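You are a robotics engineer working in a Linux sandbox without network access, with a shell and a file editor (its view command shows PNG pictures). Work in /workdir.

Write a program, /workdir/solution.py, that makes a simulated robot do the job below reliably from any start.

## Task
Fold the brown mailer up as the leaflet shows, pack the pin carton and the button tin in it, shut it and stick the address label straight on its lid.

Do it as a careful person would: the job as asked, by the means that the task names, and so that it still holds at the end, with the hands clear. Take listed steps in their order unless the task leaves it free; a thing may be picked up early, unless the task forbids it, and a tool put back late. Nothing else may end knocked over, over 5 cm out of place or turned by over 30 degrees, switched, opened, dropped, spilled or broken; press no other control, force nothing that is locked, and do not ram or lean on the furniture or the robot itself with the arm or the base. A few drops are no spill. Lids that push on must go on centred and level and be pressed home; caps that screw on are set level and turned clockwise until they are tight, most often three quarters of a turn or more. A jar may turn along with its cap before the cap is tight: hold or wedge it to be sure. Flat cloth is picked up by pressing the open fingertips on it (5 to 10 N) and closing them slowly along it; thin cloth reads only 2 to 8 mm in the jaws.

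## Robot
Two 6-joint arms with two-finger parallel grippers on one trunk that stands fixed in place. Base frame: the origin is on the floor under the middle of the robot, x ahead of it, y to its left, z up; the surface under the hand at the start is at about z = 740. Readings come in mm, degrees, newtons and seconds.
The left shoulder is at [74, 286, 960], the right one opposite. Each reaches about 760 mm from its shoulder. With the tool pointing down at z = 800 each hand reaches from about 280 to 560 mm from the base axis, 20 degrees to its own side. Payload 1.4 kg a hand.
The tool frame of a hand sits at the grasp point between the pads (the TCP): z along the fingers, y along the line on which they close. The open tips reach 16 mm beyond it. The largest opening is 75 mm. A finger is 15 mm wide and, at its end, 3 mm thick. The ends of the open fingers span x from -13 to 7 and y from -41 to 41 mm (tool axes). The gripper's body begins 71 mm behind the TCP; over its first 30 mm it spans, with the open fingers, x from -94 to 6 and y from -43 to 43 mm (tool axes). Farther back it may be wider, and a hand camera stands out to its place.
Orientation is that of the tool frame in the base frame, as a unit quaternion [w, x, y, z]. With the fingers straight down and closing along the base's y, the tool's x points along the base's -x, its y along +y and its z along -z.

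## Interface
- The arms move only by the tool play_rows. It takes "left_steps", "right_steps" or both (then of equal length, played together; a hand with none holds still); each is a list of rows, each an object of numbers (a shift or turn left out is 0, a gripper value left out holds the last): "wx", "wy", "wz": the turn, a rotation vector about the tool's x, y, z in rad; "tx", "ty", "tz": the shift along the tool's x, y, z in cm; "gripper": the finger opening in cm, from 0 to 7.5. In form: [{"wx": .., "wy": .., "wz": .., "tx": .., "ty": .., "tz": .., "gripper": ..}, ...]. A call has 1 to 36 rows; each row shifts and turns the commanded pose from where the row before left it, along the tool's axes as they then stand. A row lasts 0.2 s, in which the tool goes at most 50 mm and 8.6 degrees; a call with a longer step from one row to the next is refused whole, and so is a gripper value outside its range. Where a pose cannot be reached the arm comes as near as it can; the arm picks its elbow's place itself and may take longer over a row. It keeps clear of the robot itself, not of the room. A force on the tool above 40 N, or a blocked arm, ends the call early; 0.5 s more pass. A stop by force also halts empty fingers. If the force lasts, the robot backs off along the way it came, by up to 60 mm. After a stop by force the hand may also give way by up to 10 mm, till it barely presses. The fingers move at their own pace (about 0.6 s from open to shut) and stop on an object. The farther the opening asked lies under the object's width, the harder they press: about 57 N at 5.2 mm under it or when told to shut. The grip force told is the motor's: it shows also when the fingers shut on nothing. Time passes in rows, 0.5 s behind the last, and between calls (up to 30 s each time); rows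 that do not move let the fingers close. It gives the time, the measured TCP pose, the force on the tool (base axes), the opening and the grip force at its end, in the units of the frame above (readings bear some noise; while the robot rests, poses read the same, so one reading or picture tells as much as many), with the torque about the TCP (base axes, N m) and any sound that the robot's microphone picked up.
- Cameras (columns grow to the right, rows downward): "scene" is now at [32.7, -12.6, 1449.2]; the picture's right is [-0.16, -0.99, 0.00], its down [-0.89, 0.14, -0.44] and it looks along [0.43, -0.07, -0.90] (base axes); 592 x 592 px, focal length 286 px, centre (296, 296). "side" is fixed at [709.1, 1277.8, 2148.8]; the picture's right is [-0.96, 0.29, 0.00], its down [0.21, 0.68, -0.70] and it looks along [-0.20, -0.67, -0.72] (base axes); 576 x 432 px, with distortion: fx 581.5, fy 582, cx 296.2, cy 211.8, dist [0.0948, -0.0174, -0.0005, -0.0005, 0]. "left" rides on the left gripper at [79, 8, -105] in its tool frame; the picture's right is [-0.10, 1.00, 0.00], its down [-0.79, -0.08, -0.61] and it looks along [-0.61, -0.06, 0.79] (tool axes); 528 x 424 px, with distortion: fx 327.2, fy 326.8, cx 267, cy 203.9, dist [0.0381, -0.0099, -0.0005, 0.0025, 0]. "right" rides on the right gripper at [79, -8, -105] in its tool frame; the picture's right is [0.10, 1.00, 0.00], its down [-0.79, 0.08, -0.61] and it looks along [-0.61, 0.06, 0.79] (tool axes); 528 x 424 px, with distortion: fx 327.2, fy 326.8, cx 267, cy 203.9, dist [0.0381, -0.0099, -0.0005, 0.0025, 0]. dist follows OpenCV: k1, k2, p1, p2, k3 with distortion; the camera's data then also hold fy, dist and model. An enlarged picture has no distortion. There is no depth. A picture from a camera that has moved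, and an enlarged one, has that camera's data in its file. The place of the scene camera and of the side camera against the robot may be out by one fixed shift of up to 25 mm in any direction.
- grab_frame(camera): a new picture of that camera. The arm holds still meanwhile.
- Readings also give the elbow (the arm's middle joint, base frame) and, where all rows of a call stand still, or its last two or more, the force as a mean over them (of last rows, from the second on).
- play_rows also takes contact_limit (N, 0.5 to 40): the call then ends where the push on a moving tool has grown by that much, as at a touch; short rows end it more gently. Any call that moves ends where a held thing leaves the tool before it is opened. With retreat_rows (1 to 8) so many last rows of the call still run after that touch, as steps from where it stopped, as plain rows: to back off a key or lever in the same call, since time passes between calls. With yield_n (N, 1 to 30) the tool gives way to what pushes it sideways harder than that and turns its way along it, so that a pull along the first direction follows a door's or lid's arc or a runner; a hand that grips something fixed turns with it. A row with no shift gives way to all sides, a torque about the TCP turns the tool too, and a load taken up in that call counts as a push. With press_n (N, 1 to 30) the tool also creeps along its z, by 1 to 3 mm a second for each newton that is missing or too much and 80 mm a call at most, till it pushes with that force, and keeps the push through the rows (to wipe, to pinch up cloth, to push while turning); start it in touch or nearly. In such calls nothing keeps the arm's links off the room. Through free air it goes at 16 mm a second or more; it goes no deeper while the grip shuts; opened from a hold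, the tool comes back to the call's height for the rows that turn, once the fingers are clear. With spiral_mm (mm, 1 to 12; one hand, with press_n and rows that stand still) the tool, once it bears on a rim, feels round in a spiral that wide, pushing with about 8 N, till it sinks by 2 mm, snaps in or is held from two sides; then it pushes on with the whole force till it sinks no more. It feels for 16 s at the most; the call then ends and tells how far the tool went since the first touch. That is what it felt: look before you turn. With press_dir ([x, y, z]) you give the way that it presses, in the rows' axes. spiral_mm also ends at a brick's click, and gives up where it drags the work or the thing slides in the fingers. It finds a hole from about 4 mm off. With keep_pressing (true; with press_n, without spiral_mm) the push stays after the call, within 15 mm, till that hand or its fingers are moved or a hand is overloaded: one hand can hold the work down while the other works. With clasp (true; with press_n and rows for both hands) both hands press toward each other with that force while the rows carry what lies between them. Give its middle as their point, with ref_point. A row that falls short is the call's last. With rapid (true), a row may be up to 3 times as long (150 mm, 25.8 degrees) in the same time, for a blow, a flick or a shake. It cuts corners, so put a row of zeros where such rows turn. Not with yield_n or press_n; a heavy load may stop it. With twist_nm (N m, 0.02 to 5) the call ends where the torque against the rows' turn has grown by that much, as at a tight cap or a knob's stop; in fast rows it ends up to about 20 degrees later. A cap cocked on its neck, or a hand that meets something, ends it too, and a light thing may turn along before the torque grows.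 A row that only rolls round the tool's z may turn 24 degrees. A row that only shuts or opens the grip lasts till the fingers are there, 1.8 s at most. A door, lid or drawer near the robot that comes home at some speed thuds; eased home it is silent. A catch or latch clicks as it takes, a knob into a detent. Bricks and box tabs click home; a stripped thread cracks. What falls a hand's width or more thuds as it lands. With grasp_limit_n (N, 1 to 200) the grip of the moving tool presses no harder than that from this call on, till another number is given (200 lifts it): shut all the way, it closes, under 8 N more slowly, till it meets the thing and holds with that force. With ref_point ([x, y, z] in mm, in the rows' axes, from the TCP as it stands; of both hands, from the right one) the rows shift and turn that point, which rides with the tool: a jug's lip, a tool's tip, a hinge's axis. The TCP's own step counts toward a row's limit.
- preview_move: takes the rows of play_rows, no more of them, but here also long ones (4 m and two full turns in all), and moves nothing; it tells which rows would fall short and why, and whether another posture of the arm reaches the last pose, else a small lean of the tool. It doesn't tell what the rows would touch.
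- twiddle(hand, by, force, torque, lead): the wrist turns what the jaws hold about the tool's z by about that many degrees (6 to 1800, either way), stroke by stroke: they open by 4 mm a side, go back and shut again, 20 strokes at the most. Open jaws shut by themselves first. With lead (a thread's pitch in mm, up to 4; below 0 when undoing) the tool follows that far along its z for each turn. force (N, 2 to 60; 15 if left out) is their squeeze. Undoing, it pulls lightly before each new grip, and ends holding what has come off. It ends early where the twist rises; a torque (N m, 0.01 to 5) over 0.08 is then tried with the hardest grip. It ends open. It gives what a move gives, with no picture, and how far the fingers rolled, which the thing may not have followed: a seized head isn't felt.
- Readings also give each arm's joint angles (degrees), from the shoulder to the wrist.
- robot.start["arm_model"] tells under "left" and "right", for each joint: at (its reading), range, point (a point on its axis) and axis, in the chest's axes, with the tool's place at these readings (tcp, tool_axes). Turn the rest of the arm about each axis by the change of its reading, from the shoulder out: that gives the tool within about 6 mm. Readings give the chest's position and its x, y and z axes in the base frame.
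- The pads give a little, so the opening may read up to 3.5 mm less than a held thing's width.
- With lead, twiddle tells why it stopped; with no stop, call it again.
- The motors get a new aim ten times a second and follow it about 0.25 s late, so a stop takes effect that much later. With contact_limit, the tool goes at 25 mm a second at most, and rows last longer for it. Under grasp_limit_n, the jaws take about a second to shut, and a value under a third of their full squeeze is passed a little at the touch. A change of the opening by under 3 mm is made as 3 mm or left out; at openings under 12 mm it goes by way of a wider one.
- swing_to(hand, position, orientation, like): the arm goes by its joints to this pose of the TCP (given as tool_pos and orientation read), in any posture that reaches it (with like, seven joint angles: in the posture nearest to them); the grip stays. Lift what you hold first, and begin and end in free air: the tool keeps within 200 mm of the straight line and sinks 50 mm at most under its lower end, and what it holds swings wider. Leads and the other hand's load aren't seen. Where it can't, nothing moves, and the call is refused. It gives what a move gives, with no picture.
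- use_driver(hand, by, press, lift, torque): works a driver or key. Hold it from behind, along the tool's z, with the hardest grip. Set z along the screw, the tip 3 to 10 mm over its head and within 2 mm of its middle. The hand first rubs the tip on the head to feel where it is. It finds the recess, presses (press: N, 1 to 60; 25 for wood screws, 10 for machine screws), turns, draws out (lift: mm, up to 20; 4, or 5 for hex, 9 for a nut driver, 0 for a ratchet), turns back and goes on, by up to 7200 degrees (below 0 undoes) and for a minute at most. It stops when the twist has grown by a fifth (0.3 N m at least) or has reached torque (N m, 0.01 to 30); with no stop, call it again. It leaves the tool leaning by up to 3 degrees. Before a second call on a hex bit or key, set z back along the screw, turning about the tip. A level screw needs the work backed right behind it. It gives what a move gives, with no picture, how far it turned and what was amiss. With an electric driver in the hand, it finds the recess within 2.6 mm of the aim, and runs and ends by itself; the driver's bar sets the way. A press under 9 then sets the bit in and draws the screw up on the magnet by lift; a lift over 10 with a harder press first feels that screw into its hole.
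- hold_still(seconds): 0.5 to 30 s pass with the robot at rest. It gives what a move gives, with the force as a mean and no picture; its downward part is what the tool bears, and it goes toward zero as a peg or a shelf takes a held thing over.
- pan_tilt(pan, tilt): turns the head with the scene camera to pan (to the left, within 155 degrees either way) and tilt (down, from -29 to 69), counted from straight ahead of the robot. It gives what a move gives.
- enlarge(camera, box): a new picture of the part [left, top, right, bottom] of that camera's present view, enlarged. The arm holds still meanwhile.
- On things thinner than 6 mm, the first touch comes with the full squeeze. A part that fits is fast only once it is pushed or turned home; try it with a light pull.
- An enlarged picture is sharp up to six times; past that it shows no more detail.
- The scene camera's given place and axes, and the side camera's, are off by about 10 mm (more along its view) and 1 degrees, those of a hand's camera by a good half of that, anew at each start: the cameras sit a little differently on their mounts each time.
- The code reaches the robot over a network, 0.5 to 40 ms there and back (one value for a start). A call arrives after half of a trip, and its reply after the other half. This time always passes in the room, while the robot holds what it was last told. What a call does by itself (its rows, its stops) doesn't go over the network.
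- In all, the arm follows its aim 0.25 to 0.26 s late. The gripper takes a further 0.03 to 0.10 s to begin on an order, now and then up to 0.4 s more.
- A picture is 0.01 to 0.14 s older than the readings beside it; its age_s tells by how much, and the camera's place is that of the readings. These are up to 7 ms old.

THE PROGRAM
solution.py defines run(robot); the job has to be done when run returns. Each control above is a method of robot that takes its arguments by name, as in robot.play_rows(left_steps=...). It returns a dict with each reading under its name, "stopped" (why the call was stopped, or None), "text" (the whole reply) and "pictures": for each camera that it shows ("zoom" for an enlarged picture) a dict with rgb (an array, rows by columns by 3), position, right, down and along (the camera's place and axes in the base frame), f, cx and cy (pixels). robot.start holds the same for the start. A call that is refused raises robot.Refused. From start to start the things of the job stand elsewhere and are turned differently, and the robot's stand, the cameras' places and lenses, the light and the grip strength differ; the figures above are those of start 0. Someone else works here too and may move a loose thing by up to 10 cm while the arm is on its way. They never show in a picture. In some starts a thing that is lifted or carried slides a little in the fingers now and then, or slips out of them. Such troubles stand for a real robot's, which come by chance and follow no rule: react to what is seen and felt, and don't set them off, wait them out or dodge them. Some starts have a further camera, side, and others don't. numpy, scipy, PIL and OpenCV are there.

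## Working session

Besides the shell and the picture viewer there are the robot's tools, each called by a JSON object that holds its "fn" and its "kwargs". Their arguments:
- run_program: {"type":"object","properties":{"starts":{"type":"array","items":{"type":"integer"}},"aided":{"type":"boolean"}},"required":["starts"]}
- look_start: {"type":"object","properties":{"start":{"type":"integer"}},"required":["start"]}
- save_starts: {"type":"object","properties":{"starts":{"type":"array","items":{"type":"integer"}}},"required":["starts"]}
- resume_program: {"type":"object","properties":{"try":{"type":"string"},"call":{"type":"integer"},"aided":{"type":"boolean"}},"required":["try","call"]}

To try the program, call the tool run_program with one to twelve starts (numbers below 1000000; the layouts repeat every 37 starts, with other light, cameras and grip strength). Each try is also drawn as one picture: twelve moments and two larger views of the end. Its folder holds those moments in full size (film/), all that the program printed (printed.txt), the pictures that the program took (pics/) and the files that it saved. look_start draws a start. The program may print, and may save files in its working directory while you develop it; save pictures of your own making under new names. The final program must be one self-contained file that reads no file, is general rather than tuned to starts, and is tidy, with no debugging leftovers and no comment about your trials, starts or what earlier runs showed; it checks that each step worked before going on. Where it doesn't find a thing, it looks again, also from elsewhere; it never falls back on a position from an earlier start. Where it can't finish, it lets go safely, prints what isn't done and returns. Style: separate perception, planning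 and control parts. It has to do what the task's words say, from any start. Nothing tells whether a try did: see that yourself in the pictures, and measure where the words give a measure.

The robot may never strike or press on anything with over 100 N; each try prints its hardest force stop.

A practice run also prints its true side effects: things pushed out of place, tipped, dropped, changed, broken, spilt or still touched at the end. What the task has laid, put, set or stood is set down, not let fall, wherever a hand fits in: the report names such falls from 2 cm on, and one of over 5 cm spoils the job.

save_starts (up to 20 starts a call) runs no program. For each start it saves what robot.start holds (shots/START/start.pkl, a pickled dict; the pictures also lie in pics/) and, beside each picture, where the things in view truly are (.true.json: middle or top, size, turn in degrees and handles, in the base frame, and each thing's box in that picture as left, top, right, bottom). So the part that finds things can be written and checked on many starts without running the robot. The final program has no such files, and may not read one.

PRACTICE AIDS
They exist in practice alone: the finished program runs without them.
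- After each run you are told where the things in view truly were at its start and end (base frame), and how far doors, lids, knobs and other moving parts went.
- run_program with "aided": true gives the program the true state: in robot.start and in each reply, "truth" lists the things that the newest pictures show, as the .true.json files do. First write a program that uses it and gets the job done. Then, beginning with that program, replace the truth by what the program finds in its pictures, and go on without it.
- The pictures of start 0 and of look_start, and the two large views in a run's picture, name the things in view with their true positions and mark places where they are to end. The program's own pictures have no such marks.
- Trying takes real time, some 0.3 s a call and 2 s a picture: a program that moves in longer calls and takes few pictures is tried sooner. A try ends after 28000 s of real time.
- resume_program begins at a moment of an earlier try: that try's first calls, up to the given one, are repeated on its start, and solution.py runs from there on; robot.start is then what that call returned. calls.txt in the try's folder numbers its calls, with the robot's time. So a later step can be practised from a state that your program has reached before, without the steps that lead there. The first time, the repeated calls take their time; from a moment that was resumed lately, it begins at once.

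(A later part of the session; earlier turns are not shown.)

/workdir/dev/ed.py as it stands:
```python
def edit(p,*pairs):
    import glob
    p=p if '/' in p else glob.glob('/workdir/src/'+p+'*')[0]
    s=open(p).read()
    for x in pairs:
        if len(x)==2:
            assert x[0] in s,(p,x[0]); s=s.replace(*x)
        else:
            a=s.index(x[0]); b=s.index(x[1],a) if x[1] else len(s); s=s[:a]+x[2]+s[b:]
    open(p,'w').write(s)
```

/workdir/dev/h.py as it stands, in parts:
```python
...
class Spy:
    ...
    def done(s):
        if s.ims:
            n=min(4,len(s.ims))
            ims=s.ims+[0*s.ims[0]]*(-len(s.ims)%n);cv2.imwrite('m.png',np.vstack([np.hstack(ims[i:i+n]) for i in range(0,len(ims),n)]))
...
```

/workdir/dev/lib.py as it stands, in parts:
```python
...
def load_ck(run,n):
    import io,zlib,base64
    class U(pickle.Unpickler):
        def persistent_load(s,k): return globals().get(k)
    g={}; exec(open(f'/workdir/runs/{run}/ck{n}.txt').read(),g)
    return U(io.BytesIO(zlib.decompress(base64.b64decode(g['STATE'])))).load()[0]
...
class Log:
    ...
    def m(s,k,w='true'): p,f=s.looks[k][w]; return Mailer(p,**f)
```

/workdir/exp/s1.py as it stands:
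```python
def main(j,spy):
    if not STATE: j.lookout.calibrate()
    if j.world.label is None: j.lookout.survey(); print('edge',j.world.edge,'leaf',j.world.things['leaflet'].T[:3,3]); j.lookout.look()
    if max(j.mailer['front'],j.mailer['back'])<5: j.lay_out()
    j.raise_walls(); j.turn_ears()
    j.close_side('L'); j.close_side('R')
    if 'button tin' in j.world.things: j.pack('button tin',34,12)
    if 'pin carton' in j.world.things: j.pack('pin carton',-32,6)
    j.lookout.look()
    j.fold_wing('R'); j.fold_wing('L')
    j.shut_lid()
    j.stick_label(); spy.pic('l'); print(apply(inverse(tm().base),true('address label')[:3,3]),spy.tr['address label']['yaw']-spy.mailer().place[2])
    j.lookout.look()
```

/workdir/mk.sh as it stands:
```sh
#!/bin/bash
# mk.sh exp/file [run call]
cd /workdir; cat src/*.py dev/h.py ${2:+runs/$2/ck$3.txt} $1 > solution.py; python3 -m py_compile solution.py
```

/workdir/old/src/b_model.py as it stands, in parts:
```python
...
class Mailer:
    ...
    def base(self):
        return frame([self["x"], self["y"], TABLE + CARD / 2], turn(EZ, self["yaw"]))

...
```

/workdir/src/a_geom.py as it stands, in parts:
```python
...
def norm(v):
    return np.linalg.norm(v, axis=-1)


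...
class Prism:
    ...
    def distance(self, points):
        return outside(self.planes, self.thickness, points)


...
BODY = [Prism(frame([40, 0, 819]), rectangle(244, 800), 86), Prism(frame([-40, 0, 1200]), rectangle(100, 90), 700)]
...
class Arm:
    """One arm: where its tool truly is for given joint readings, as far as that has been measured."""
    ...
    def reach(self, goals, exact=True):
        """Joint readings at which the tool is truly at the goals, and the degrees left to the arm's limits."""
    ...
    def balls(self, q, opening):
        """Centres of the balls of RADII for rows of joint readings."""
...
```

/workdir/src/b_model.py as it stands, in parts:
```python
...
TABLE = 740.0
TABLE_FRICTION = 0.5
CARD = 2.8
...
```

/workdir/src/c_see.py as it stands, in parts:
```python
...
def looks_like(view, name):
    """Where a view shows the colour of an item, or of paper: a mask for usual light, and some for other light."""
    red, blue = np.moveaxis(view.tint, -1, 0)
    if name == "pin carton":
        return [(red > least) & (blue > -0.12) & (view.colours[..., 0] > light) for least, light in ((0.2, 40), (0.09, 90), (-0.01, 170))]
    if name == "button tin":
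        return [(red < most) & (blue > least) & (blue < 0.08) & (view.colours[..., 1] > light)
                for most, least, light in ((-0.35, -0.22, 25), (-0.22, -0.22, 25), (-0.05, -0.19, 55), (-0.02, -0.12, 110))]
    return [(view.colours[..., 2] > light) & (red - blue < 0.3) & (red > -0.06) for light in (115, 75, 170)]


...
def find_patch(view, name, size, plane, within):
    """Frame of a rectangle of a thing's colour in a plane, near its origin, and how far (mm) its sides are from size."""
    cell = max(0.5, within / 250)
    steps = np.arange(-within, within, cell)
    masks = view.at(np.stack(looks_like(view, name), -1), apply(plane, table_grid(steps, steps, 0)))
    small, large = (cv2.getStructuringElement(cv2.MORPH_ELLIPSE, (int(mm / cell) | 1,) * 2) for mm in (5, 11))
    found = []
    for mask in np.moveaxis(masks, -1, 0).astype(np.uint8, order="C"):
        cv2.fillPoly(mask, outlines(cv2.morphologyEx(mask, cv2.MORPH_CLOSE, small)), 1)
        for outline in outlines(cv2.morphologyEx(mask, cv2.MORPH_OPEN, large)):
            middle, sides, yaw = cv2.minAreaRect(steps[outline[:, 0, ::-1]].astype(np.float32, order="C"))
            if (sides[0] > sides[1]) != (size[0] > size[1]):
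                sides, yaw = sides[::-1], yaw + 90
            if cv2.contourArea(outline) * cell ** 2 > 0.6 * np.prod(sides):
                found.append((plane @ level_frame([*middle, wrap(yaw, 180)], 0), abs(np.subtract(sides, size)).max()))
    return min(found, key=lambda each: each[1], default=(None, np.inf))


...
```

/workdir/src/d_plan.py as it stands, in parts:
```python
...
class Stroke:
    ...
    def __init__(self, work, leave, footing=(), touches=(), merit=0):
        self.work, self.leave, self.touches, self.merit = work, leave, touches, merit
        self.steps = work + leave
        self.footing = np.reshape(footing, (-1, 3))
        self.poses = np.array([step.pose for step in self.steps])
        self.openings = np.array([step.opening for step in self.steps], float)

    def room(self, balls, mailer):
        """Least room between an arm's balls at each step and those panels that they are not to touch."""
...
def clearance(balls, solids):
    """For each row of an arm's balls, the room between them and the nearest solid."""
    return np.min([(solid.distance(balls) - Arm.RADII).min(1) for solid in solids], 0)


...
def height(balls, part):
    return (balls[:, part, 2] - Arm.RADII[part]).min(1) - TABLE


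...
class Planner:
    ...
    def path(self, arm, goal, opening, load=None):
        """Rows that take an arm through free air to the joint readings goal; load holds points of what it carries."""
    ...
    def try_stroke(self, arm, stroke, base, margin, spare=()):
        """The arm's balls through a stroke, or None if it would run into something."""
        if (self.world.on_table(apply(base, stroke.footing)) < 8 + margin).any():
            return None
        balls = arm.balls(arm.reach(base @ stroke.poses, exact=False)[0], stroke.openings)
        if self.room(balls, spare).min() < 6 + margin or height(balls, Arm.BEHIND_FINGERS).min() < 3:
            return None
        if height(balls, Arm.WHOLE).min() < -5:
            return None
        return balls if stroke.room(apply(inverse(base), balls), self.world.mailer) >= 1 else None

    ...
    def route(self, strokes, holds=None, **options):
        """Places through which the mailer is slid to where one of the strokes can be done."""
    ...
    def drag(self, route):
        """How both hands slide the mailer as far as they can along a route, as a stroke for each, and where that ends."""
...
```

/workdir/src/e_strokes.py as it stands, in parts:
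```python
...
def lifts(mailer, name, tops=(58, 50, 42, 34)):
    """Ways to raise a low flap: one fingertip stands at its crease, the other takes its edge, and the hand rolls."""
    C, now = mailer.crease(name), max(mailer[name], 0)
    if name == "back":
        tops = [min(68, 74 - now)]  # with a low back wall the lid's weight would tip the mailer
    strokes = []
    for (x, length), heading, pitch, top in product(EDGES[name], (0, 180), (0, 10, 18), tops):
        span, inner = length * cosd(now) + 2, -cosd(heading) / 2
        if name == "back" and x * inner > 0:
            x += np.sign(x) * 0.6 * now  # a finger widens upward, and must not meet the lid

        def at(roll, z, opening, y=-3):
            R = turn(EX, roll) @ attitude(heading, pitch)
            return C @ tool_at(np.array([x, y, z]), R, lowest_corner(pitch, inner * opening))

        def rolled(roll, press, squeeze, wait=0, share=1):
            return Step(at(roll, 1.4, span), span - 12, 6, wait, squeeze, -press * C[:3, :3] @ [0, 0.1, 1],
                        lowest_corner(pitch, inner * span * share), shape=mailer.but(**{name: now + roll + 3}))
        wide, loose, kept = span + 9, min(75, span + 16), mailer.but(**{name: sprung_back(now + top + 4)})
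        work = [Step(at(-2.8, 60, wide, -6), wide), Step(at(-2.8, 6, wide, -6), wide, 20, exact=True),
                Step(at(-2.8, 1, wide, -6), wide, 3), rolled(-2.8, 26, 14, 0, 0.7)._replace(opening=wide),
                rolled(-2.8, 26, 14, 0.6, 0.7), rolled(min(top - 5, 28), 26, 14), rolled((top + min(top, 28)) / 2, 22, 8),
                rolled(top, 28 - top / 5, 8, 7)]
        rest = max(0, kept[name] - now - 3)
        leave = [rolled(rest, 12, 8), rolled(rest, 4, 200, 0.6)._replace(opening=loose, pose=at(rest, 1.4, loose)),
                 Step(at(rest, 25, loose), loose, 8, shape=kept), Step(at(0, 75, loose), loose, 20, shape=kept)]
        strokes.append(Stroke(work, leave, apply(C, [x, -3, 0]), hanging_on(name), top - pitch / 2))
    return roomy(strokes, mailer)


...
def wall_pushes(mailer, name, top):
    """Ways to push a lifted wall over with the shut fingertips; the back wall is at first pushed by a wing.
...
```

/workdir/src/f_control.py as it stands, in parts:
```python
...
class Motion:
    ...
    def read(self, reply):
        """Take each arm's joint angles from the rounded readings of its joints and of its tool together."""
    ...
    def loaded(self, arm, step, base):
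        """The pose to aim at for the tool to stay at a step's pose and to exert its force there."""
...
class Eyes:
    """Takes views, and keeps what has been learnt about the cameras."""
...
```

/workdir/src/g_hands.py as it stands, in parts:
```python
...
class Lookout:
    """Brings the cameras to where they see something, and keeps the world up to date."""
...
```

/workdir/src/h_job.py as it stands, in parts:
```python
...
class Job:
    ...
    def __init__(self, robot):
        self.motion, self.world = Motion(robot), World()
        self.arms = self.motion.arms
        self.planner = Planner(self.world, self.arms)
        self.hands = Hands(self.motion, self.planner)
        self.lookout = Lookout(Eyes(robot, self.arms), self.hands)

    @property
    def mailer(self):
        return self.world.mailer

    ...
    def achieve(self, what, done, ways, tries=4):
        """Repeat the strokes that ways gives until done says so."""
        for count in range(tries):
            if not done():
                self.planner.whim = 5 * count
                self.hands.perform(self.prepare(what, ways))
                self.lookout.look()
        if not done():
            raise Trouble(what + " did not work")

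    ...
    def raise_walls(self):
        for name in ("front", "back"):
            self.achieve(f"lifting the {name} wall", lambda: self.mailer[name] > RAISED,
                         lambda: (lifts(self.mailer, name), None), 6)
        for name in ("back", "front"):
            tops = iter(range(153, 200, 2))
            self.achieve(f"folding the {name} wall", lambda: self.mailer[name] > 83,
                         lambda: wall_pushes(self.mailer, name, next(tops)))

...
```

View /tmp/m.png

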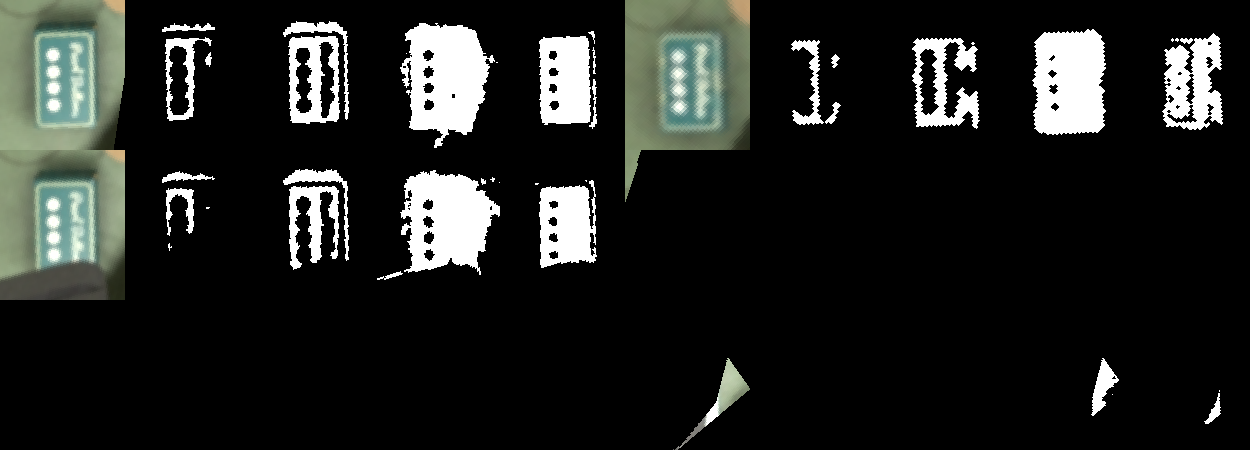

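```bash
cd /workdir && python3 - <<'E'
exec(open('dev/ed.py').read())
edit('c',('''            if cv2.contourArea(outline) * cell ** 2 > 0.6 * np.prod(sides):
''','''            inside = cv2.fillPoly(0 * mask, [outline], 1) > 0
            if inside.sum() * cell ** 2 > 0.65 * np.prod(sides) and masks[inside, 1].mean() > 0.02:
'''),
('''a mask for usual light, and some for other light."""''','''masks for different light, the second of which holds in any."""'''))
edit('d',('''        if height(balls, Arm.WHOLE).min() < -5:
''','''        if height(balls, Arm.WHOLE).min() < -5 or (clearance(balls, BODY) < 9 + margin / 2 + 0.8 * stroke.forces).any():
'''),
('''        self.openings = np.array([step.opening for step in self.steps], float)
''','''        self.openings = np.array([step.opening for step in self.steps], float)
        self.forces = np.array([0 if step.force is None else norm(step.force) for step in self.steps])
'''))
edit('b',("TABLE_FRICTION = 0.5","TABLE_FRICTION = 0.62"))
edit('e',("rolled(min(top - 5, 28), 26, 14), rolled((top + min(top, 28)) / 2, 22, 8)","rolled(min(top - 5, 28), 23, 14), rolled((top + min(top, 28)) / 2, 20, 8)"))
edit('h',("lambda: (lifts(self.mailer, name), None), 6)","lambda: (lifts(self.mailer, name), None), 8)"),
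('''            tops = iter(range(153, 200, 2))
            self.achieve(f"folding the {name} wall", lambda: self.mailer[name] > 83,
                         lambda: wall_pushes(self.mailer, name, next(tops)))''','''            self.achieve(f"folding the {name} wall", lambda: self.mailer[name] > 83,
                         lambda: wall_pushes(self.mailer, name, min(149 + 2 * self.tried, 156)), 6)'''),
('''        for count in range(tries):
            if not done():
                self.planner.whim = 5 * count
''','''        for self.tried in range(tries):
            if not done():
                self.planner.whim = 5 * self.tried
'''),
('''        self.lookout = Lookout(Eyes(robot, self.arms), self.hands)
''','''        self.lookout = Lookout(Eyes(robot, self.arms), self.hands)
        self.tried = 0  # strokes made so far for the step in hand
'''))
E
timeout 560 python3 dev/off.py 2 13 20 21 26 33 36 0 3 4 6 18
```

```text
2  :(410,140,-120) W:rr(490,80,-70)ll E:(530,140,-90)rrr(590,40,-90)r(550,20,-80)lll S:lll(550,0,-80)rl(390,220,-100)r P:ll Wi:l(410,60,-90)rrll T:rrll L:rl sim 1523 cpu 51
13  :(370,120,-110) W:rr(290,60,-90)l(370,100,-110)l E:(310,-60,-110)rr(290,60,-80)rrll(330,40,-100)ll S:lll(330,120,-100)(330,240,-70)rr P:l FAIL Trouble('no free way for the left arm') sim 1029 cpu 76
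20  :(390,60,-110) W:rr(330,40,-90)l(450,60,-90)r E:rrr(430,80,-90)rlll S:lll(430,120,-90)rr P:ll Wi:rrll T:rlll L:rl sim 1412 cpu 51
21  :(390,40,-110) W:rrr(450,0,-90)r E:(410,0,-90)rrrlll S:llrr P:ll Wi:rrll T:lrll L:rl sim 1312 cpu 44
33  : FAIL Trouble('no free way for the right arm') sim 53 cpu 4
26  :(370,140,-110) W:rr(310,60,-90)l(390,60,-110)l E:(330,0,-100)rr(330,0,-90)rrlll S:(330,0,-100)ll(330,-80,-80)r FAIL Trouble('the mailer cannot be slid') sim 862 cpu 50
36  :(390,20,-70) W:lll(430,20,-80)l E:rrr(450,40,-80)rlll S:llrr P:ll Wi:l(430,0,-90)rrll T:llrr L:rl sim 1382 cpu 47
0  :(390,-160,-60) W:ll(410,-80,-100)rr E:rrrllll S:lll(430,0,-90)rr P:rl Wi:rrll T:lllr L:rr sim 1379 cpu 42
3  :(390,-40,-110) W:rrr(450,-40,-90)l E:rrrllll S:llrr P:ll Wi:rrll T:lrrr L:rr sim 1314 cpu 43
4  :(390,-20,-70) W:lll(450,0,-90)r E:rrrlll S:llrr P:lll Wi:rrll T:llrr L:rr sim 1315 cpu 40
6  :(370,80,-110) W:rr(370,80,-80)l(450,40,-90)l E:rrrrlll S:lll(410,40,-90)rr P:ll Wi:rrll T:rlll L:rr sim 1376 cpu 48
18  :(330,-20,-70) W:l(330,0,-70)l(370,20,-90)r(450,0,-90)r E:rrrlll S:llrr P:ll Wi:rrll T:llll L:rr sim 1362 cpu 45
```

```bash
cd /workdir && ./mk.sh exp/s1.py
```

```text
(no output)
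```

{"fn": "run_program", "kwargs": {"starts": [0,3,6,18], "aided": true}}

```text
start 0: the program ran to its end; ended at 402 s after 184 calls; force stops 1, the hardest at 40 N; side effects: none; picture: runs/110_start0/film.png
truly, at the start (base frame, mm): brown mailer middle [450.0, -156.0, 741.0], turned 57.0 degrees; pin carton middle [350.0, 340.0, 748.0], turned 53.0 degrees; brown mailer inside top [446.0, -154.0, 743.0], turned 57.0 degrees; button tin middle [272.0, 108.0, 748.0], turned 127.0 degrees; address label middle [279.0, -444.0, 815.0], turned -59.0 degrees; brown mailer left back ear middle [320.0, -207.0, 741.0], turned to 0.0 degrees (shut 90.0, open 0.0); brown mailer left outer wall middle [383.0, -259.0, 741.0], turned to -0.0 degrees (shut 90.0, open 0.0); brown mailer tuck flap middle [246.0, -25.0, 741.0], turned to -0.0 degrees (shut 90.0, open 0.0); brown mailer left wall top middle [366.0, -286.0, 741.0], turned to 0.0 degrees (shut 90.0, open 0.0); brown mailer right lid wing middle [367.0, 20.0, 741.0], turned to 0.0 degrees (shut 90.0, open 0.0); brown mailer left lid wing middle [255.0, -153.0, 741.0], turned to 0.0 degrees (shut 90.0, open 0.0); brown mailer back wall middle [380.0, -111.0, 741.0], turned to -0.0 degrees (shut 90.0, open 0.0); brown mailer left inner wall middle [348.0, -313.0, 741.0], turned to 0.0 degrees (shut 90.0, open 0.0); brown mailer lid middle [312.0, -67.0, 741.0], turned to -0.0 degrees (shut 90.0, open 0.0); brown mailer left front ear middle [457.0, -296.0, 741.0], turned to -0.0 degrees (shut 90.0, open 0.0); brown mailer right back ear middle [443.0, -17.0, 741.0], turned to 0.0 degrees (shut 90.0, open 0.0)
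truly, at the end (base frame, mm): brown mailer middle [375.0, -164.0, 751.0], turned -67.0 degrees; pin carton middle [350.0, 340.0, 748.0], turned 53.0 degrees; brown mailer inside top [379.0, -162.0, 752.0], turned -67.0 degrees; button tin middle [272.0, 108.0, 748.0], turned 127.0 degrees; address label middle [279.0, -444.0, 815.0], turned -59.0 degrees; brown mailer right front ear middle [354.0, -295.0, 782.0], turned to 0.1 degrees (shut 90.0, open 0.0); brown mailer front wall middle [310.0, -191.0, 783.0], turned to 43.3 degrees (shut 90.0, open 0.0); label feeder middle [314.0, -424.0, 777.0], turned -59.0 degrees; brown mailer right outer wall middle [422.0, -277.0, 751.0], turned to 0.0 degrees (shut 90.0, open 0.0); brown mailer right wall top middle [435.0, -307.0, 751.0], turned to -0.2 degrees (shut 90.0, open 0.0); brown mailer right inner wall middle [447.0, -336.0, 751.0], turned to 0.2 degrees (shut 90.0, open 0.0); brown mailer left front ear middle [267.0, -85.0, 782.0], turned to 0.0 degrees (shut 90.0, open 0.0); brown mailer left inner wall middle [304.0, 9.0, 751.0], turned to 0.0 degrees (shut 90.0, open 0.0); brown mailer left wall top middle [316.0, -21.0, 751.0], turned to 0.1 degrees (shut 90.0, open 0.0); brown mailer left outer wall middle [328.0, -50.0, 751.0], turned to 0.0 degrees (shut 90.0, open 0.0); brown mailer right back ear middle [493.0, -238.0, 742.0], turned to 0.1 degrees (shut 90.0, open 0.0)
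truly, parts that move: brown mailer left back ear turns from 90 (shut) to 0 (open) degrees: 0 at the start, 0 to 14 on the way, 4.9 at the end; brown mailer left outer wall turns from 90 (shut) to 0 (open) degrees: -0 at the start, -0 to 0.5 on the way, 0 at the end; brown mailer tuck flap turns from 90 (shut) to 0 (open) degrees: -0 at the start, -0 to 0.1 on the way, 0 at the end; brown mailer left wall top turns from 90 (shut) to 0 (open) degrees: 0 at the start, 0 to 0.1 on the way, 0.1 at the end; brown mailer right lid wing turns from 90 (shut) to 0 (open) degrees: 0 at the start, 0 to 0.1 on the way, 0.1 at the end; brown mailer left lid wing turns from 90 (shut) to 0 (open) degrees: 0 at the start, 0 to 0.1 on the way, 0.1 at the end; brown mailer back wall turns from 90 (shut) to 0 (open) degrees: -0 at the start, -0 to 27.6 on the way, 10.6 at the end; brown mailer left inner wall turns from 90 (shut) to 0 (open) degrees: 0 at the start, 0 to 0 on the way, 0 at the end
cal [ 448.7 -152.    57.7] [ 450. -156.   57.] 116
    address label err [ 0.8 -2.2] -0.7 at [ 281. -442.  815.]
    pin carton err [ 2.7 -1. ] -0.0 at [343. 343. 748.]
    button tin err [ 2.7 -1.8] 0.3 at [268. 110. 748.]
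edge [   1.   -0. -140.] leaf [684.5 284.  846.3]
#93 t=165    
   ! 100 ["right hand out of reach, approached as far as the arm can: row 26 (row 26: the arm would meet the robot's body; short by 3.0 mm and 0.0 degrees)"]
   ! 104 ["right hand out of reach, approached as far as the arm can: row 2 (row 2: the arm would meet the robot's body; short by 6.0 mm and 0.0 degrees)"]
   ! 106 ["right hand out of reach, approached as far as the arm can: row 1 (row 1: the arm would meet the robot's body; short by 4.0 mm and 0.0 degrees)"]
   ! 108 ["right hand out of reach, approached as far as the arm can: row 2 (row 2: the arm would meet the robot's body; short by 5.0 mm and 0.0 degrees)"]
#114 t=220 [ 382. -195.  -40.]   
#128 t=257 [ 366. -172.  -64.]   
  do l z=[ 0.3  0.  -0.9] at=[-34. -83.  76.] n=12 
   ! 138 ['stopped in row 9 (left hand): the force on the tool passed its limit at 40 N (the readings are from after the stop); the commanded pose is now the measured one']
#146 t=302 [ 377. -161.  -65.] front=18  
  do l z=[ 0.3  0.  -0.9] at=[-64. -82.  76.] n=12 
#165 t=353  front=43  
  do l z=[ 0.2 -0.  -1. ] at=[-98.  82.  75.] n=12 
#184 t=402 [ 374. -161.  -66.] back=11 beL=5 TILT 
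^^^^^^^^^^^^^^^^
                 lambda: (lifts(self.mailer, name), None), 8)
                 ^^^^^^^^^^^^^^^^^^^^^^^^^^^^^^^^^^^^^^^^^^^^
  File "solution.py", line 2126, in achieve
    self.lookout.look()
    ~~~~~~~~~~~~~~~~~^^
  File "solution.py", line 2339, in look_
    if LOOKS[-1]['tilt']>8: raise KeyError('tilted')
                            ^^^^^^^^^^^^^^^^^^^^^^^^
KeyError: 'tilted'

real 393 cpu 20

start 3: the program ran to its end; ended at 717 s after 281 calls; force stops 0; side effects: none; picture: runs/110_start3/film.png
truly, at the start (base frame, mm): brown mailer middle [434.0, 44.0, 741.0], turned -141.0 degrees; pin carton middle [678.0, 244.0, 748.0], turned 179.0 degrees; brown mailer inside top [437.0, 41.0, 743.0], turned -141.0 degrees; button tin middle [474.0, 254.0, 748.0], turned -91.0 degrees; address label middle [384.0, -452.0, 815.0], turned -70.0 degrees; brown mailer front wall middle [382.0, 109.0, 741.0], turned to 0.0 degrees (shut 90.0, open 0.0); brown mailer left front ear middle [472.0, 179.0, 741.0], turned to -0.0 degrees (shut 90.0, open 0.0); brown mailer right inner wall middle [289.0, -73.0, 741.0], turned to -0.0 degrees (shut 90.0, open 0.0); brown mailer right wall top middle [314.0, -53.0, 741.0], turned to -0.0 degrees (shut 90.0, open 0.0); brown mailer right outer wall middle [339.0, -32.0, 741.0], turned to -0.0 degrees (shut 90.0, open 0.0); brown mailer right front ear middle [295.0, 37.0, 741.0], turned to -0.0 degrees (shut 90.0, open 0.0); brown mailer right back ear middle [397.0, -90.0, 741.0], turned to 0.0 degrees (shut 90.0, open 0.0); brown mailer left outer wall middle [530.0, 121.0, 741.0], turned to -0.0 degrees (shut 90.0, open 0.0); brown mailer left wall top middle [555.0, 141.0,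 741.0], turned to 0.0 degrees (shut 90.0, open 0.0); brown mailer left inner wall middle [580.0, 161.0, 741.0], turned to 0.0 degrees (shut 90.0, open 0.0); brown mailer right lid wing middle [457.0, -149.0, 741.0], turned to 0.0 degrees (shut 90.0, open 0.0)
truly, at the end (base frame, mm): brown mailer middle [572.0, -95.0, 742.0], turned -132.0 degrees; pin carton middle [678.0, 244.0, 748.0], turned 179.0 degrees; brown mailer inside top [575.0, -97.0, 743.0], turned -132.0 degrees; button tin middle [474.0, 254.0, 748.0], turned -91.0 degrees; address label middle [384.0, -452.0, 815.0], turned -70.0 degrees; brown mailer right lid wing middle [545.0, -209.0, 853.0], turned to 1.4 degrees (shut 90.0, open 0.0); brown mailer tuck flap middle [615.0, -133.0, 930.0], turned to 0.0 degrees (shut 90.0, open 0.0); brown mailer lid middle [614.0, -132.0, 852.0], turned to 0.8 degrees (shut 90.0, open 0.0); brown mailer right back ear middle [547.0, -221.0, 769.0], turned to -26.2 degrees (shut 90.0, open 0.0); brown mailer right front ear middle [446.0, -134.0, 766.0], turned to 0.0 degrees (shut 90.0, open 0.0); brown mailer right inner wall middle [448.0, -234.0, 742.0], turned to 0.3 degrees (shut 90.0, open 0.0); brown mailer right wall top middle [469.0, -210.0, 742.0], turned to 0.2 degrees (shut 90.0, open 0.0); brown mailer right outer wall middle [491.0, -186.0, 742.0], turned to -0.2 degrees (shut 90.0, open 0.0); label feeder middle [422.0, -439.0, 777.0], turned -70.0 degrees; brown mailer back wall middle [613.0, -131.0, 771.0], turned to 88.4 degrees (shut 90.0, open 0.0); brown mailer front wall middle [522.0, -49.0, 766.0], turned to 60.2 degrees (shut 90.0, open 0.0)
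truly, parts that move: brown mailer front wall turns from 90 (shut) to 0 (open) degrees: 0 at the start, 0 to 89.4 on the way, 60.2 at the end; brown mailer left front ear turns from 90 (shut) to 0 (open) degrees: -0 at the start, -1.2 to -0 on the way, -1.2 at the end; brown mailer right inner wall turns from 90 (shut) to 0 (open) degrees: -0 at the start, -0 to 0.5 on the way, 0.3 at the end; brown mailer right wall top turns from 90 (shut) to 0 (open) degrees: -0 at the start, -0.4 to 0.3 on the way, 0.2 at the end; brown mailer right outer wall turns from 90 (shut) to 0 (open) degrees: -0 at the start, -0.9 to 0.4 on the way, -0.2 at the end; brown mailer right front ear turns from 90 (shut) to 0 (open) degrees: -0 at the start, -0 to -0 on the way, 0 at the end; brown mailer right back ear turns from 90 (shut) to 0 (open) degrees: 0 at the start, -55.8 to 4.9 on the way, -26.2 at the end; brown mailer left outer wall turns from 90 (shut) to 0 (open) degrees: -0 at the start, -0 to 0.5 on the way, 0.5 at the end
cal [ 436.1   48.2 -140.7] [ 434.   44. -141.] 117
    address label err [ 3.1 -3.6] 0.1 at [ 389. -448.  815.]
    pin carton err [ 0.1 -0.3] 0.7 at [679. 250. 748.]
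    button tin err [-0.3 -2.1] 0.7 at [475. 258. 748.]
edge [   1.    0. -302.] leaf [800.5 -80.  846.3]
#97 t=171    
#111 t=207 [ 432.  -27. -127.]   
  do r z=[-0.3  0.  -0.9] at=[ 64. -83.  76.] n=12 
   ! 124 ['stopped in row 1 (right hand): the held thing left the tool; the commanded pose is now the measured one']
#133 t=265  front=29  
  do r z=[ 0. -0. -1.] at=[102.  82.  74.] n=12 
#152 t=314  back=14  
  do r z=[ 0. -0. -1.] at=[110.  81.  74.] n=12 
#168 t=359 [ 438.  -29. -125.] back=34  
  do r z=[-0.7 -0.4 -0.5] at=[162. 186.  80.] n=19 hold [-184.   -1.   18.]
#185 t=415 [ 435.  -27. -126.] back=91 beR=-26 beL=-26  
  do r z=[-0.4  0.6 -0.7] at=[  49. -148.   56.] n=19 hold [-183.   -3.   18.]
#200 t=461 [ 461.  -43. -117.] front=46  
  do r z=[-0.6  0.6 -0.5] at=[  67. -140.   61.] n=18 hold [-184.   -1.   18.]
#214 t=509 [ 492.  -54. -107.]   
  do l z=[ 0.2  0.8 -0.5] at=[ -40. -154.   62.] n=18 hold [182.   4.  18.]
#230 t=560 [ 515.  -60. -113.] front=52  
  do l z=[ 0.4  0.7 -0.5] at=[ -54. -146.   66.] n=17 hold [184.  -1.  18.]
#247 t=611 [ 536.  -67. -119.] front=55  
  do l z=[ 0.   0.8 -0.5] at=[ -24. -151.   69.] n=17 hold [184.  -1.  18.]
#264 t=665 [ 559.  -79. -127.]   
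  do l z=[ 0.   0.7 -0.7] at=[ -24. -142.   82.] n=17 hold [184.  -1.  18.]
#281 t=717 [ 575.  -90. -132.] front=60  
what + " did not work")
<run_path>.Trouble: folding the front wall did not work

real 673 cpu 37

start 6: the program ran to its end; ended at 1783 s after 692 calls; force stops 0; side effects: none; picture: runs/110_start6/film.png
truly, at the start (base frame, mm): brown mailer middle [400.0, 158.0, 741.0], turned -146.0 degrees; pin carton middle [483.0, 404.0, 748.0], turned 177.0 degrees; brown mailer inside top [402.0, 155.0, 743.0], turned -146.0 degrees; button tin middle [242.0, 442.0, 748.0], turned -14.0 degrees; address label middle [463.0, -311.0, 815.0], turned -57.0 degrees; brown mailer right inner wall middle [244.0, 55.0, 741.0], turned to 0.0 degrees (shut 90.0, open 0.0); brown mailer right wall top middle [271.0, 72.0, 741.0], turned to 0.0 degrees (shut 90.0, open 0.0); brown mailer right back ear middle [350.0, 27.0, 741.0], turned to 0.0 degrees (shut 90.0, open 0.0); brown mailer right outer wall middle [298.0, 90.0, 741.0], turned to -0.0 degrees (shut 90.0, open 0.0); brown mailer right lid wing middle [405.0, -37.0, 741.0], turned to 0.0 degrees (shut 90.0, open 0.0); brown mailer right front ear middle [260.0, 163.0, 741.0], turned to -0.0 degrees (shut 90.0, open 0.0); brown mailer back wall middle [446.0, 89.0, 741.0], turned to -0.0 degrees (shut 90.0, open 0.0); brown mailer lid middle [491.0, 21.0, 741.0], turned to -0.0 degrees (shut 90.0, open 0.0); brown mailer front wall middle [354.0, 227.0, 741.0], turned to 0.0 degrees (shut 90.0, open 0.0); brown mailer left front ear middle [449.0, 289.0, 741.0], turned to -0.0 degrees (shut 90.0, open 0.0); brown mailer tuck flap middle [534.0, -44.0, 741.0], turned to -0.0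 degrees (shut 90.0, open 0.0)
truly, at the end (base frame, mm): brown mailer middle [416.0, 64.0, 741.0], turned -93.0 degrees; pin carton middle [417.0, 96.0, 751.0], turned 176.0 degrees; brown mailer inside top [420.0, 63.0, 743.0], turned -93.0 degrees; button tin middle [415.0, 29.0, 751.0], turned -3.0 degrees; address label middle [468.0, -305.0, 815.0], turned -60.0 degrees; label feeder middle [503.0, -285.0, 777.0], turned -60.0 degrees; brown mailer left lid wing middle [477.0, 164.0, 853.0], turned to -0.2 degrees (shut 90.0, open 0.0); brown mailer right lid wing middle [464.0, -42.0, 853.0], turned to 7.6 degrees (shut 90.0, open 0.0); brown mailer left wall top middle [420.0, 154.0, 800.0], turned to 82.0 degrees (shut 90.0, open 0.0); brown mailer tuck flap middle [474.0, 61.0, 930.0], turned to 0.5 degrees (shut 90.0, open 0.0); brown mailer left outer wall middle [420.0, 157.0, 771.0], turned to 89.6 degrees (shut 90.0, open 0.0); brown mailer left back ear middle [451.0, 152.0, 769.0], turned to 89.5 degrees (shut 90.0, open 0.0); brown mailer left inner wall middle [420.0, 150.0, 772.0], turned to 97.3 degrees (shut 90.0, open 0.0); brown mailer left front ear middle [389.0, 155.0, 769.0], turned to 89.5 degrees (shut 90.0, open 0.0); brown mailer right wall top middle [411.0, -27.0, 800.0], turned to 81.8 degrees (shut 90.0, open 0.0); brown mailer lid middle [472.0, 61.0, 852.0], turned to -0.8 degrees (shut 90.0, open 0.0)
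truly, parts that move: brown mailer right inner wall turns from 90 (shut) to 0 (open) degrees: 0 at the start, -1 to 109.9 on the way, 97.4 at the end; brown mailer right wall top turns from 90 (shut) to 0 (open) degrees: 0 at the start, -1.4 to 98.1 on the way, 81.8 at the end; brown mailer right back ear turns from 90 (shut) to 0 (open) degrees: 0 at the start, -73.1 to 143.8 on the way, 89.5 at the end; brown mailer right outer wall turns from 90 (shut) to 0 (open) degrees: -0 at the start, -1.8 to 90.4 on the way, 89.6 at the end; brown mailer right lid wing turns from 90 (shut) to 0 (open) degrees: 0 at the start, 0 to 7.6 on the way, 7.6 at the end; brown mailer right front ear turns from 90 (shut) to 0 (open) degrees: -0 at the start, -66.7 to 145.9 on the way, 89.5 at the end; brown mailer back wall turns from 90 (shut) to 0 (open) degrees: -0 at the start, -0 to 160.9 on the way, 89.2 at the end; brown mailer lid turns from 90 (shut) to 0 (open) degrees: -0 at the start, -1.5 to 1.4 on the way, -0.8 at the end
 at=[   6. -148.   63.] n=18 hold [-184.    0.   18.]
#285 t=720 [486.  32. -78.] front=66  
  do l z=[ 0.4  0.7 -0.5] at=[ -54. -136.   76.] n=16 hold [181.  -4.  18.]
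#299 t=770  front=55  
  do r z=[-0.6  0.6 -0.5] at=[  67. -135.   68.] n=17 hold [-182.   -4.   18.]
#316 t=823    
  do l z=[ 0.2  0.8 -0.5] at=[ -40. -149.   70.] n=17 hold [182.   4.  18.]
#331 t=871  front=92 feR=-33 feL=-33  
#345 t=913 [384.  36. -87.]   
#358 t=947 [372.  38. -89.]   
  do r z=[-0.6 -0.2 -0.8] at=[134. 109.  90.] n=15 hold [-51.  11.  18.]
#374 t=991  beR=50  
  do r z=[-0.5  0.7 -0.6] at=[160.  11.  88.] n=15 hold [-51.  11.  18.]
#388 t=1034  back=80 beR=84  
  do r z=[-0.6  0.  -0.8] at=[139. -97.  93.] n=15 hold [ 0.  0. 18.]
#403 t=1081  front=84 feR=86  
#416 t=1114 [372.  23. -81.]   
  do l z=[ 0.8 -0.3 -0.6] at=[-142.  114.   74.] n=15 hold [-1. -4. 18.]
#433 t=1160  back=85 beL=49  
  do l z=[ 0.8  0.  -0.6] at=[-176.   45.   88.] n=15 hold [ 1. -4. 18.]
#450 t=1208  beL=82  
  do l z=[ 0.3  0.2 -0.9] at=[-123. -112.   94.] n=15 hold [ 4. -1. 18.]
#466 t=1255  front=89 feL=48  
  do l z=[ 0.6  0.  -0.8] at=[-167.  -44.   97.] n=15 hold [ 4. -1. 18.]
#482 t=1304  front=85 feL=82  
#495 t=1337 [406.  21. -89.]   
  do l z=[ 0.8  0.4 -0.5] at=[-248.  -36.   95.] n=16 hold [ 11. -58.  43.]
#515 t=1384 [402.  20. -89.] front=90 oL=42 feL=85  
  do l z=[ 0.6  0.4 -0.7] at=[-245.   -5.   60.] n=28 hold [ 66. -54.  43.]
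   ! 530 ['heard: click, click']
#544 t=1453 [398.  18. -89.] back=88 feR=79 oL=90 tL=83 iL=96 beL=90 feL=90  
  do l z=[ 0.   0.5 -0.9] at=[-90. -57. 123.] n=10 
#558 t=1478 [409.  59. -90.]   
  do r z=[-0.8  0.4 -0.5] at=[248. -36.  95.] n=16 hold [-11. -53.  43.]
#580 t=1528 [407.  62. -90.]   
  do r z=[-0.6  0.7 -0.4] at=[233. -61.  86.] n=16 hold [-90. -18.  48.]
#603 t=1580  oR=44 feR=86  
  do r z=[-0.6  0.4 -0.7] at=[243.  -5.  64.] n=28 hold [-90. -20.  46.]
   ! 617 ['stopped in row 7 (right hand): the held thing left the tool; the commanded pose is now the measured one']
   ! 623 ['heard: click, click']
#637 t=1655 [410.  66. -93.] oR=90 tR=82 iR=97 beR=90 feR=90 wR=8  
    button tin err [-2.4 -1.3] 0.1 at [237. 444. 748.]
  do l z=[ 0.1  0.5 -0.9] at=[-369. -204.   80.] n=5 
    button tin err [ 3.  -0.1] -0.9 at [409.  31. 751.]
    pin carton err [ 1.9 -0.3] 1.0 at [478. 406. 748.]
  do l z=[-0.   0.5 -0.9] at=[-343.   40.   80.] n=5 
{name} is not to be seen")
<run_path>.Trouble: the pin carton is not to be seen

real 2007 cpu 85

start 18: the program ran to its end; ended at 832 s after 336 calls; force stops 7, the hardest at 72 N; side effects: none; picture: runs/110_start18/film.png
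truly, at the start (base frame, mm): brown mailer middle [303.0, 5.0, 741.0], turned 34.0 degrees; pin carton middle [417.0, 452.0, 748.0], turned 88.0 degrees; brown mailer inside top [301.0, 9.0, 743.0], turned 34.0 degrees; button tin middle [336.0, 335.0, 748.0], turned 142.0 degrees; address label middle [376.0, -358.0, 815.0], turned -126.0 degrees; brown mailer front wall middle [349.0, -63.0, 741.0], turned to 0.0 degrees (shut 90.0, open 0.0); brown mailer right lid wing middle [298.0, 200.0, 741.0], turned to 0.0 degrees (shut 90.0, open 0.0); brown mailer left front ear middle [254.0, -126.0, 741.0], turned to -0.0 degrees (shut 90.0, open 0.0); brown mailer right back ear middle [353.0, 136.0, 741.0], turned to 0.0 degrees (shut 90.0, open 0.0); brown mailer left outer wall middle [201.0, -63.0, 741.0], turned to -0.0 degrees (shut 90.0, open 0.0); brown mailer lid middle [212.0, 142.0, 741.0], turned to -0.0 degrees (shut 90.0, open 0.0); brown mailer right front ear middle [443.0, 1.0, 741.0], turned to -0.0 degrees (shut 90.0, open 0.0); brown mailer left wall top middle [175.0, -81.0, 741.0], turned to -0.0 degrees (shut 90.0, open 0.0); brown mailer tuck flap middle [169.0, 207.0, 741.0], turned to -0.0 degrees (shut 90.0, open 0.0); brown mailer back wall middle [257.0, 75.0, 741.0], turned to -0.0 degrees (shut 90.0, open 0.0); brown mailer right outer wall middle [405.0, 73.0, 741.0], turned to -0.0 degrees (shut 90.0, open 0.0)
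truly, at the end (base frame, mm): brown mailer middle [426.0, -100.0, 742.0], turned 39.0 degrees; pin carton middle [417.0, 452.0, 748.0], turned 88.0 degrees; brown mailer inside top [424.0, -97.0, 743.0], turned 39.0 degrees; button tin middle [336.0, 335.0, 748.0], turned 142.0 degrees; address label middle [376.0, -358.0, 815.0], turned -126.0 degrees; brown mailer left front ear middle [384.0, -229.0, 760.0], turned to -0.3 degrees (shut 90.0, open 0.0); brown mailer tuck flap middle [278.0, 85.0, 749.0], turned to 1.2 degrees (shut 90.0, open 0.0); brown mailer lid middle [326.0, 25.0, 757.0], turned to -27.2 degrees (shut 90.0, open 0.0); brown mailer right lid wing middle [406.0, 90.0, 757.0], turned to -0.1 degrees (shut 90.0, open 0.0); brown mailer left inner wall middle [280.0, -217.0, 742.0], turned to 0.1 degrees (shut 90.0, open 0.0); brown mailer left wall top middle [305.0, -197.0, 742.0], turned to -0.1 degrees (shut 90.0, open 0.0); brown mailer left outer wall middle [330.0, -177.0, 742.0], turned to 0.0 degrees (shut 90.0, open 0.0); label feeder middle [409.0, -381.0, 777.0], turned -126.0 degrees; brown mailer left back ear middle [288.0, -109.0, 752.0], turned to 1.0 degrees (shut 90.0, open 0.0); brown mailer left lid wing middle [245.0, -39.0, 757.0], turned to 1.0 degrees (shut 90.0, open 0.0); brown mailer back wall middle [375.0, -37.0, 752.0], turned to 21.2 degrees (shut 90.0, open 0.0)
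truly, parts that move: brown mailer front wall turns from 90 (shut) to 0 (open) degrees: 0 at the start, 0 to 80.1 on the way, 41.9 at the end; brown mailer right lid wing turns from 90 (shut) to 0 (open) degrees: 0 at the start, -0.1 to 0.1 on the way, -0.1 at the end; brown mailer left front ear turns from 90 (shut) to 0 (open) degrees: -0 at the start, -0.3 to -0 on the way, -0.3 at the end; brown mailer right back ear turns from 90 (shut) to 0 (open) degrees: 0 at the start, 0 to 42.8 on the way, 20.3 at the end; brown mailer left outer wall turns from 90 (shut) to 0 (open) degrees: -0 at the start, -0 to 0.2 on the way, 0 at the end; brown mailer lid turns from 90 (shut) to 0 (open) degrees: -0 at the start, -51.9 to -0 on the way, -27.2 at the end; brown mailer right front ear turns from 90 (shut) to 0 (open) degrees: -0 at the start, -0.2 to -0 on the way, -0.2 at the end; brown mailer left wall top turns from 90 (shut) to 0 (open) degrees: -0 at the start, -0.1 to 0.9 on the way, -0.1 at the end
cal [305.7   8.1  33.8] [303.   5.  34.] 109
    address label err [-0.4  1.6] 0.4 at [ 377. -355.  815.]
    pin carton err [0.6 3.2] 0.2 at [422. 455. 748.]
    button tin err [2.5 0.7] 0.4 at [340. 338. 748.]
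edge [   1.   -0. -146.] leaf [636.5 268.  846.3]
#82 t=135    
   ! 87 ['stopped in row 13 (left hand): the force on the tool passed its limit at 63 N (the readings are from after the stop); the commanded pose is now the measured one']
#97 t=166    
   ! 102 ['stopped in row 12 (left hand): the force on the tool passed its limit at 72 N (the readings are from after the stop); the commanded pose is now the measured one']
#112 t=196    
   ! 117 ['stopped in row 12 (left hand): the force on the tool passed its limit at 70 N (the readings are from after the stop); the commanded pose is now the measured one']
#127 t=227    
   ! 132 ['stopped in row 12 (left hand): the force on the tool passed its limit at 44 N (the readings are from after the stop); the commanded pose is now the measured one']
#142 t=258    
   ! 147 ['stopped in row 12 (left hand): the force on the tool passed its limit at 62 N (the readings are from after the stop); the commanded pose is now the measured one']
#157 t=288    
   ! 162 ['stopped in row 12 (left hand): the force on the tool passed its limit at 63 N (the readings are from after the stop); the commanded pose is now the measured one']
#172 t=320    
  do l z=[ 0.  0. -1.] at=[ 65. -83.  74.] n=12 
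#190 t=379  front=18  
  do l z=[ 0.  0. -1.] at=[ 65. -82.  74.] n=12 
   ! 200 ['stopped in row 2 (left hand): the held thing left the tool; the commanded pose is now the measured one']
#209 t=432 [306.   2.  34.] front=43  
  do r z=[ 0.3 -0.  -0.9] at=[103.  82.  76.] n=12 
#228 t=484 [304.   8.  35.] beR=7  
  do r z=[ 0.3 -0.  -0.9] at=[103.  82.  76.] n=12 
#245 t=539 [ 400. -115.   21.] back=23 lid=-24 oR=-14 beR=26  
   ! 254 ['stopped in row 6 (right hand): the force on the tool passed its limit at 45 N (the readings are from after the stop); the commanded pose is now the measured one']
#264 t=601 [293.  -5. -72.] back=19 lid=-27 beR=20  
#280 t=662 [ 416. -100.   29.]   
#295 t=712 [ 304. -123.  -16.] back=21  
#310 t=761 [ 427. -108.   30.]   
#323 t=797 [428. -98.  37.]   
#336 t=832    
at)
<run_path>.Trouble: there is no room on the table for folding the back wall

real 850 cpu 59
```

```bash
cd /workdir; sed -n 84,90p runs/110_start18/calls.txt | cut -c1-300; cat > /tmp/a.py <<'E'
exec(open('/workdir/dev/lib.py').read())
for run,n in (('110_start18',82),('110_start0',93)):
  d=load_ck(run,n); P=d['planner']; W=d['world']; m=W.mailer; mo=d['motion']
  r=P.route(lifts(m,'front',[58])); S,pl=P.drag(r); print(r[[0,-1]],pl,[a.shift for a in P.arms])
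  for a,s in S.items():
    print(a.hand,s.poses[2][:3,2:].T)
    for st in s.steps[:8]:
      for T in (m.base@st.pose,mo.loaded(a,st,m.base)):
        B=a.balls(a.reach(T)[0],st.opening); D=BODY[0].distance(B)[0]-Arm.RADII; print('   ',D.min().round(),D.argmin(),B[0,D.argmin()],end=' | ')
      print()
    B=a.balls(P.path(a,a.reach(m.base@s.poses[0])[0],0),0); D=BODY[0].distance(B)-Arm.RADII; print(D.min(1).round(),D.argmin(1))
E
python3 /tmp/a.py
```

```text
84 142.4 s play_rows
85 145.1 s play_rows
86 148.7 s play_rows
87 151.7 s play_rows
88 152.8 s play_rows
89 155.5 s play_rows
90 156.7 s play_rows
[[305.7   8.1  33.8]
 [330.    0.  -70. ]] [330.   0. -70.] [array([-4.4,  0.1,  1.1]), array([ 4.4, -0. , -1.6])]
left [[ -0.   -0.5  -0.8]
 [100.  173.   18. ]]
    25.0 49 [208.9 338.7 878.1] |     25.0 49 [208.9 338.7 878.1] | 
    37.0 49 [223.9 316.2 818.9] |     37.0 49 [223.9 316.2 818.9] | 
    37.0 49 [224.  316.2 810.9] |     37.0 49 [224.  316.2 810.9] | 
    37.0 49 [224.  316.2 810.9] |     24.0 49 [210.6 322.8 813.2] | 
    37.0 49 [224.  316.2 810.9] |     55.0 59 [ 75.6 295.5 962.2] | 
    55.0 59 [ 75.6 295.3 962.2] |     55.0 59 [ 75.6 295.3 962.2] | 
    55.0 59 [ 75.4 294.8 962.2] |     55.0 59 [ 75.4 294.8 962.2] | 
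    55.0 59 [ 75.3 294.3 962.2] |     55.0 59 [ 75.3 294.3 962.2] | 
[55. 55. 55. 55. 47. 25.] [59 59 59 59 49 49]
right [[  0.4   0.4  -0.8]
 [-47.2 -82.   18. ]]
    52.0 59 [  82.  -289.6  959.5] |     52.0 59 [  82.  -289.6  959.5] | 
    52.0 59 [  81.3 -288.5  959.5] |     52.0 59 [  81.3 -288.5  959.5] | 
    52.0 59 [  81.3 -288.5  959.5] |     52.0 59 [  81.3 -288.5  959.5] | 
    52.0 59 [  81.3 -288.5  959.5] |     52.0 59 [  81.3 -288.5  959.5] | 
    52.0 59 [  81.3 -288.5  959.5] |     52.0 59 [  81.3 -288.5  959.5] | 
    52.0 59 [  81.4 -288.6  959.5] |     42.0 49 [ 229.  -250.3  820.7] | 
    52.0 59 [  81.5 -288.8  959.5] |     32.0 49 [ 219.3 -253.6  818.8] | 
    52.0 59 [  81.2 -288.4  959.5] |     35.0 49 [ 221.8 -240.   812. ] | 
[52. 52. 52. 52. 52. 52.] [59 59 59 59 59 59]
[[ 448.7 -152.    57.7]
 [ 370.  -160.   -70. ]] [ 370. -160.  -70.] [array([ 5.5,  1.1, -3.1]), array([-5.5, -1.1, -0.5])]
left [[ -0.5  -0.2  -0.8]
 [-97.2 171.   18. ]]
    51.0 59 [ 75.7 283.6 957.9] |     51.0 59 [ 75.7 283.6 957.9] | 
    48.0 37 [ 224.3 -140.   876.5] |     48.0 37 [ 224.3 -140.   876.5] | 
    45.0 34 [ 220.1 -159.8  881.6] |     45.0 34 [ 220.1 -159.8  881.6] | 
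    45.0 34 [ 220.1 -159.8  881.6] |     38.0 34 [ 216.3 -146.9  862.9] | 
    45.0 34 [ 220.1 -159.8  881.6] |     43.0 34 [ 221.1 -134.5  851.4] | 
    51.0 59 [ 75.8 283.7 957.9] |     51.0 59 [ 75.9 283.7 957.9] | 
    51.0 59 [ 76.2 283.9 957.9] |     46.0 34 [224.  -85.7 851.2] | 
    51.0 59 [ 76.7 284.2 957.9] |     50.0 34 [228.3 -68.1 852. ] | 
[51. 51. 51. 51. 51. 51. 51.] [59 59 59 59 59 59 59]
right [[  0.2  -0.5  -0.8]
 [114.1 -77.2  18. ]]
    54.0 59 [  73.  -292.1  960.5] |     54.0 59 [  73.  -292.1  960.5] | 
    54.0 59 [  73.3 -292.7  960.6] |     54.0 59 [  73.3 -292.7  960.6] | 
    54.0 59 [  73.3 -292.7  960.6] |     54.0 59 [  73.3 -292.7  960.6] | 
    54.0 59 [  73.3 -292.7  960.6] |     54.0 59 [  73.3 -292.7  960.6] | 
    54.0 59 [  73.3 -292.7  960.6] |     54.0 59 [  73.4 -293.   960.6] | 
    54.0 59 [  73.7 -293.7  960.6] |     54.0 59 [  73.8 -293.9  960.6] | 
    54.0 59 [  74.  -294.6  960.6] |     54.0 59 [  74.1 -294.8  960.6] | 
    54.0 59 [  74.3 -295.6  960.6] |     54.0 59 [  74.4 -295.7  960.6] | 
[54. 54. 54. 54. 54. 54. 54. 54. 54. 54. 54. 54. 54.] [59 59 59 59 59 59 59 59 59 59 59 59 59]
```

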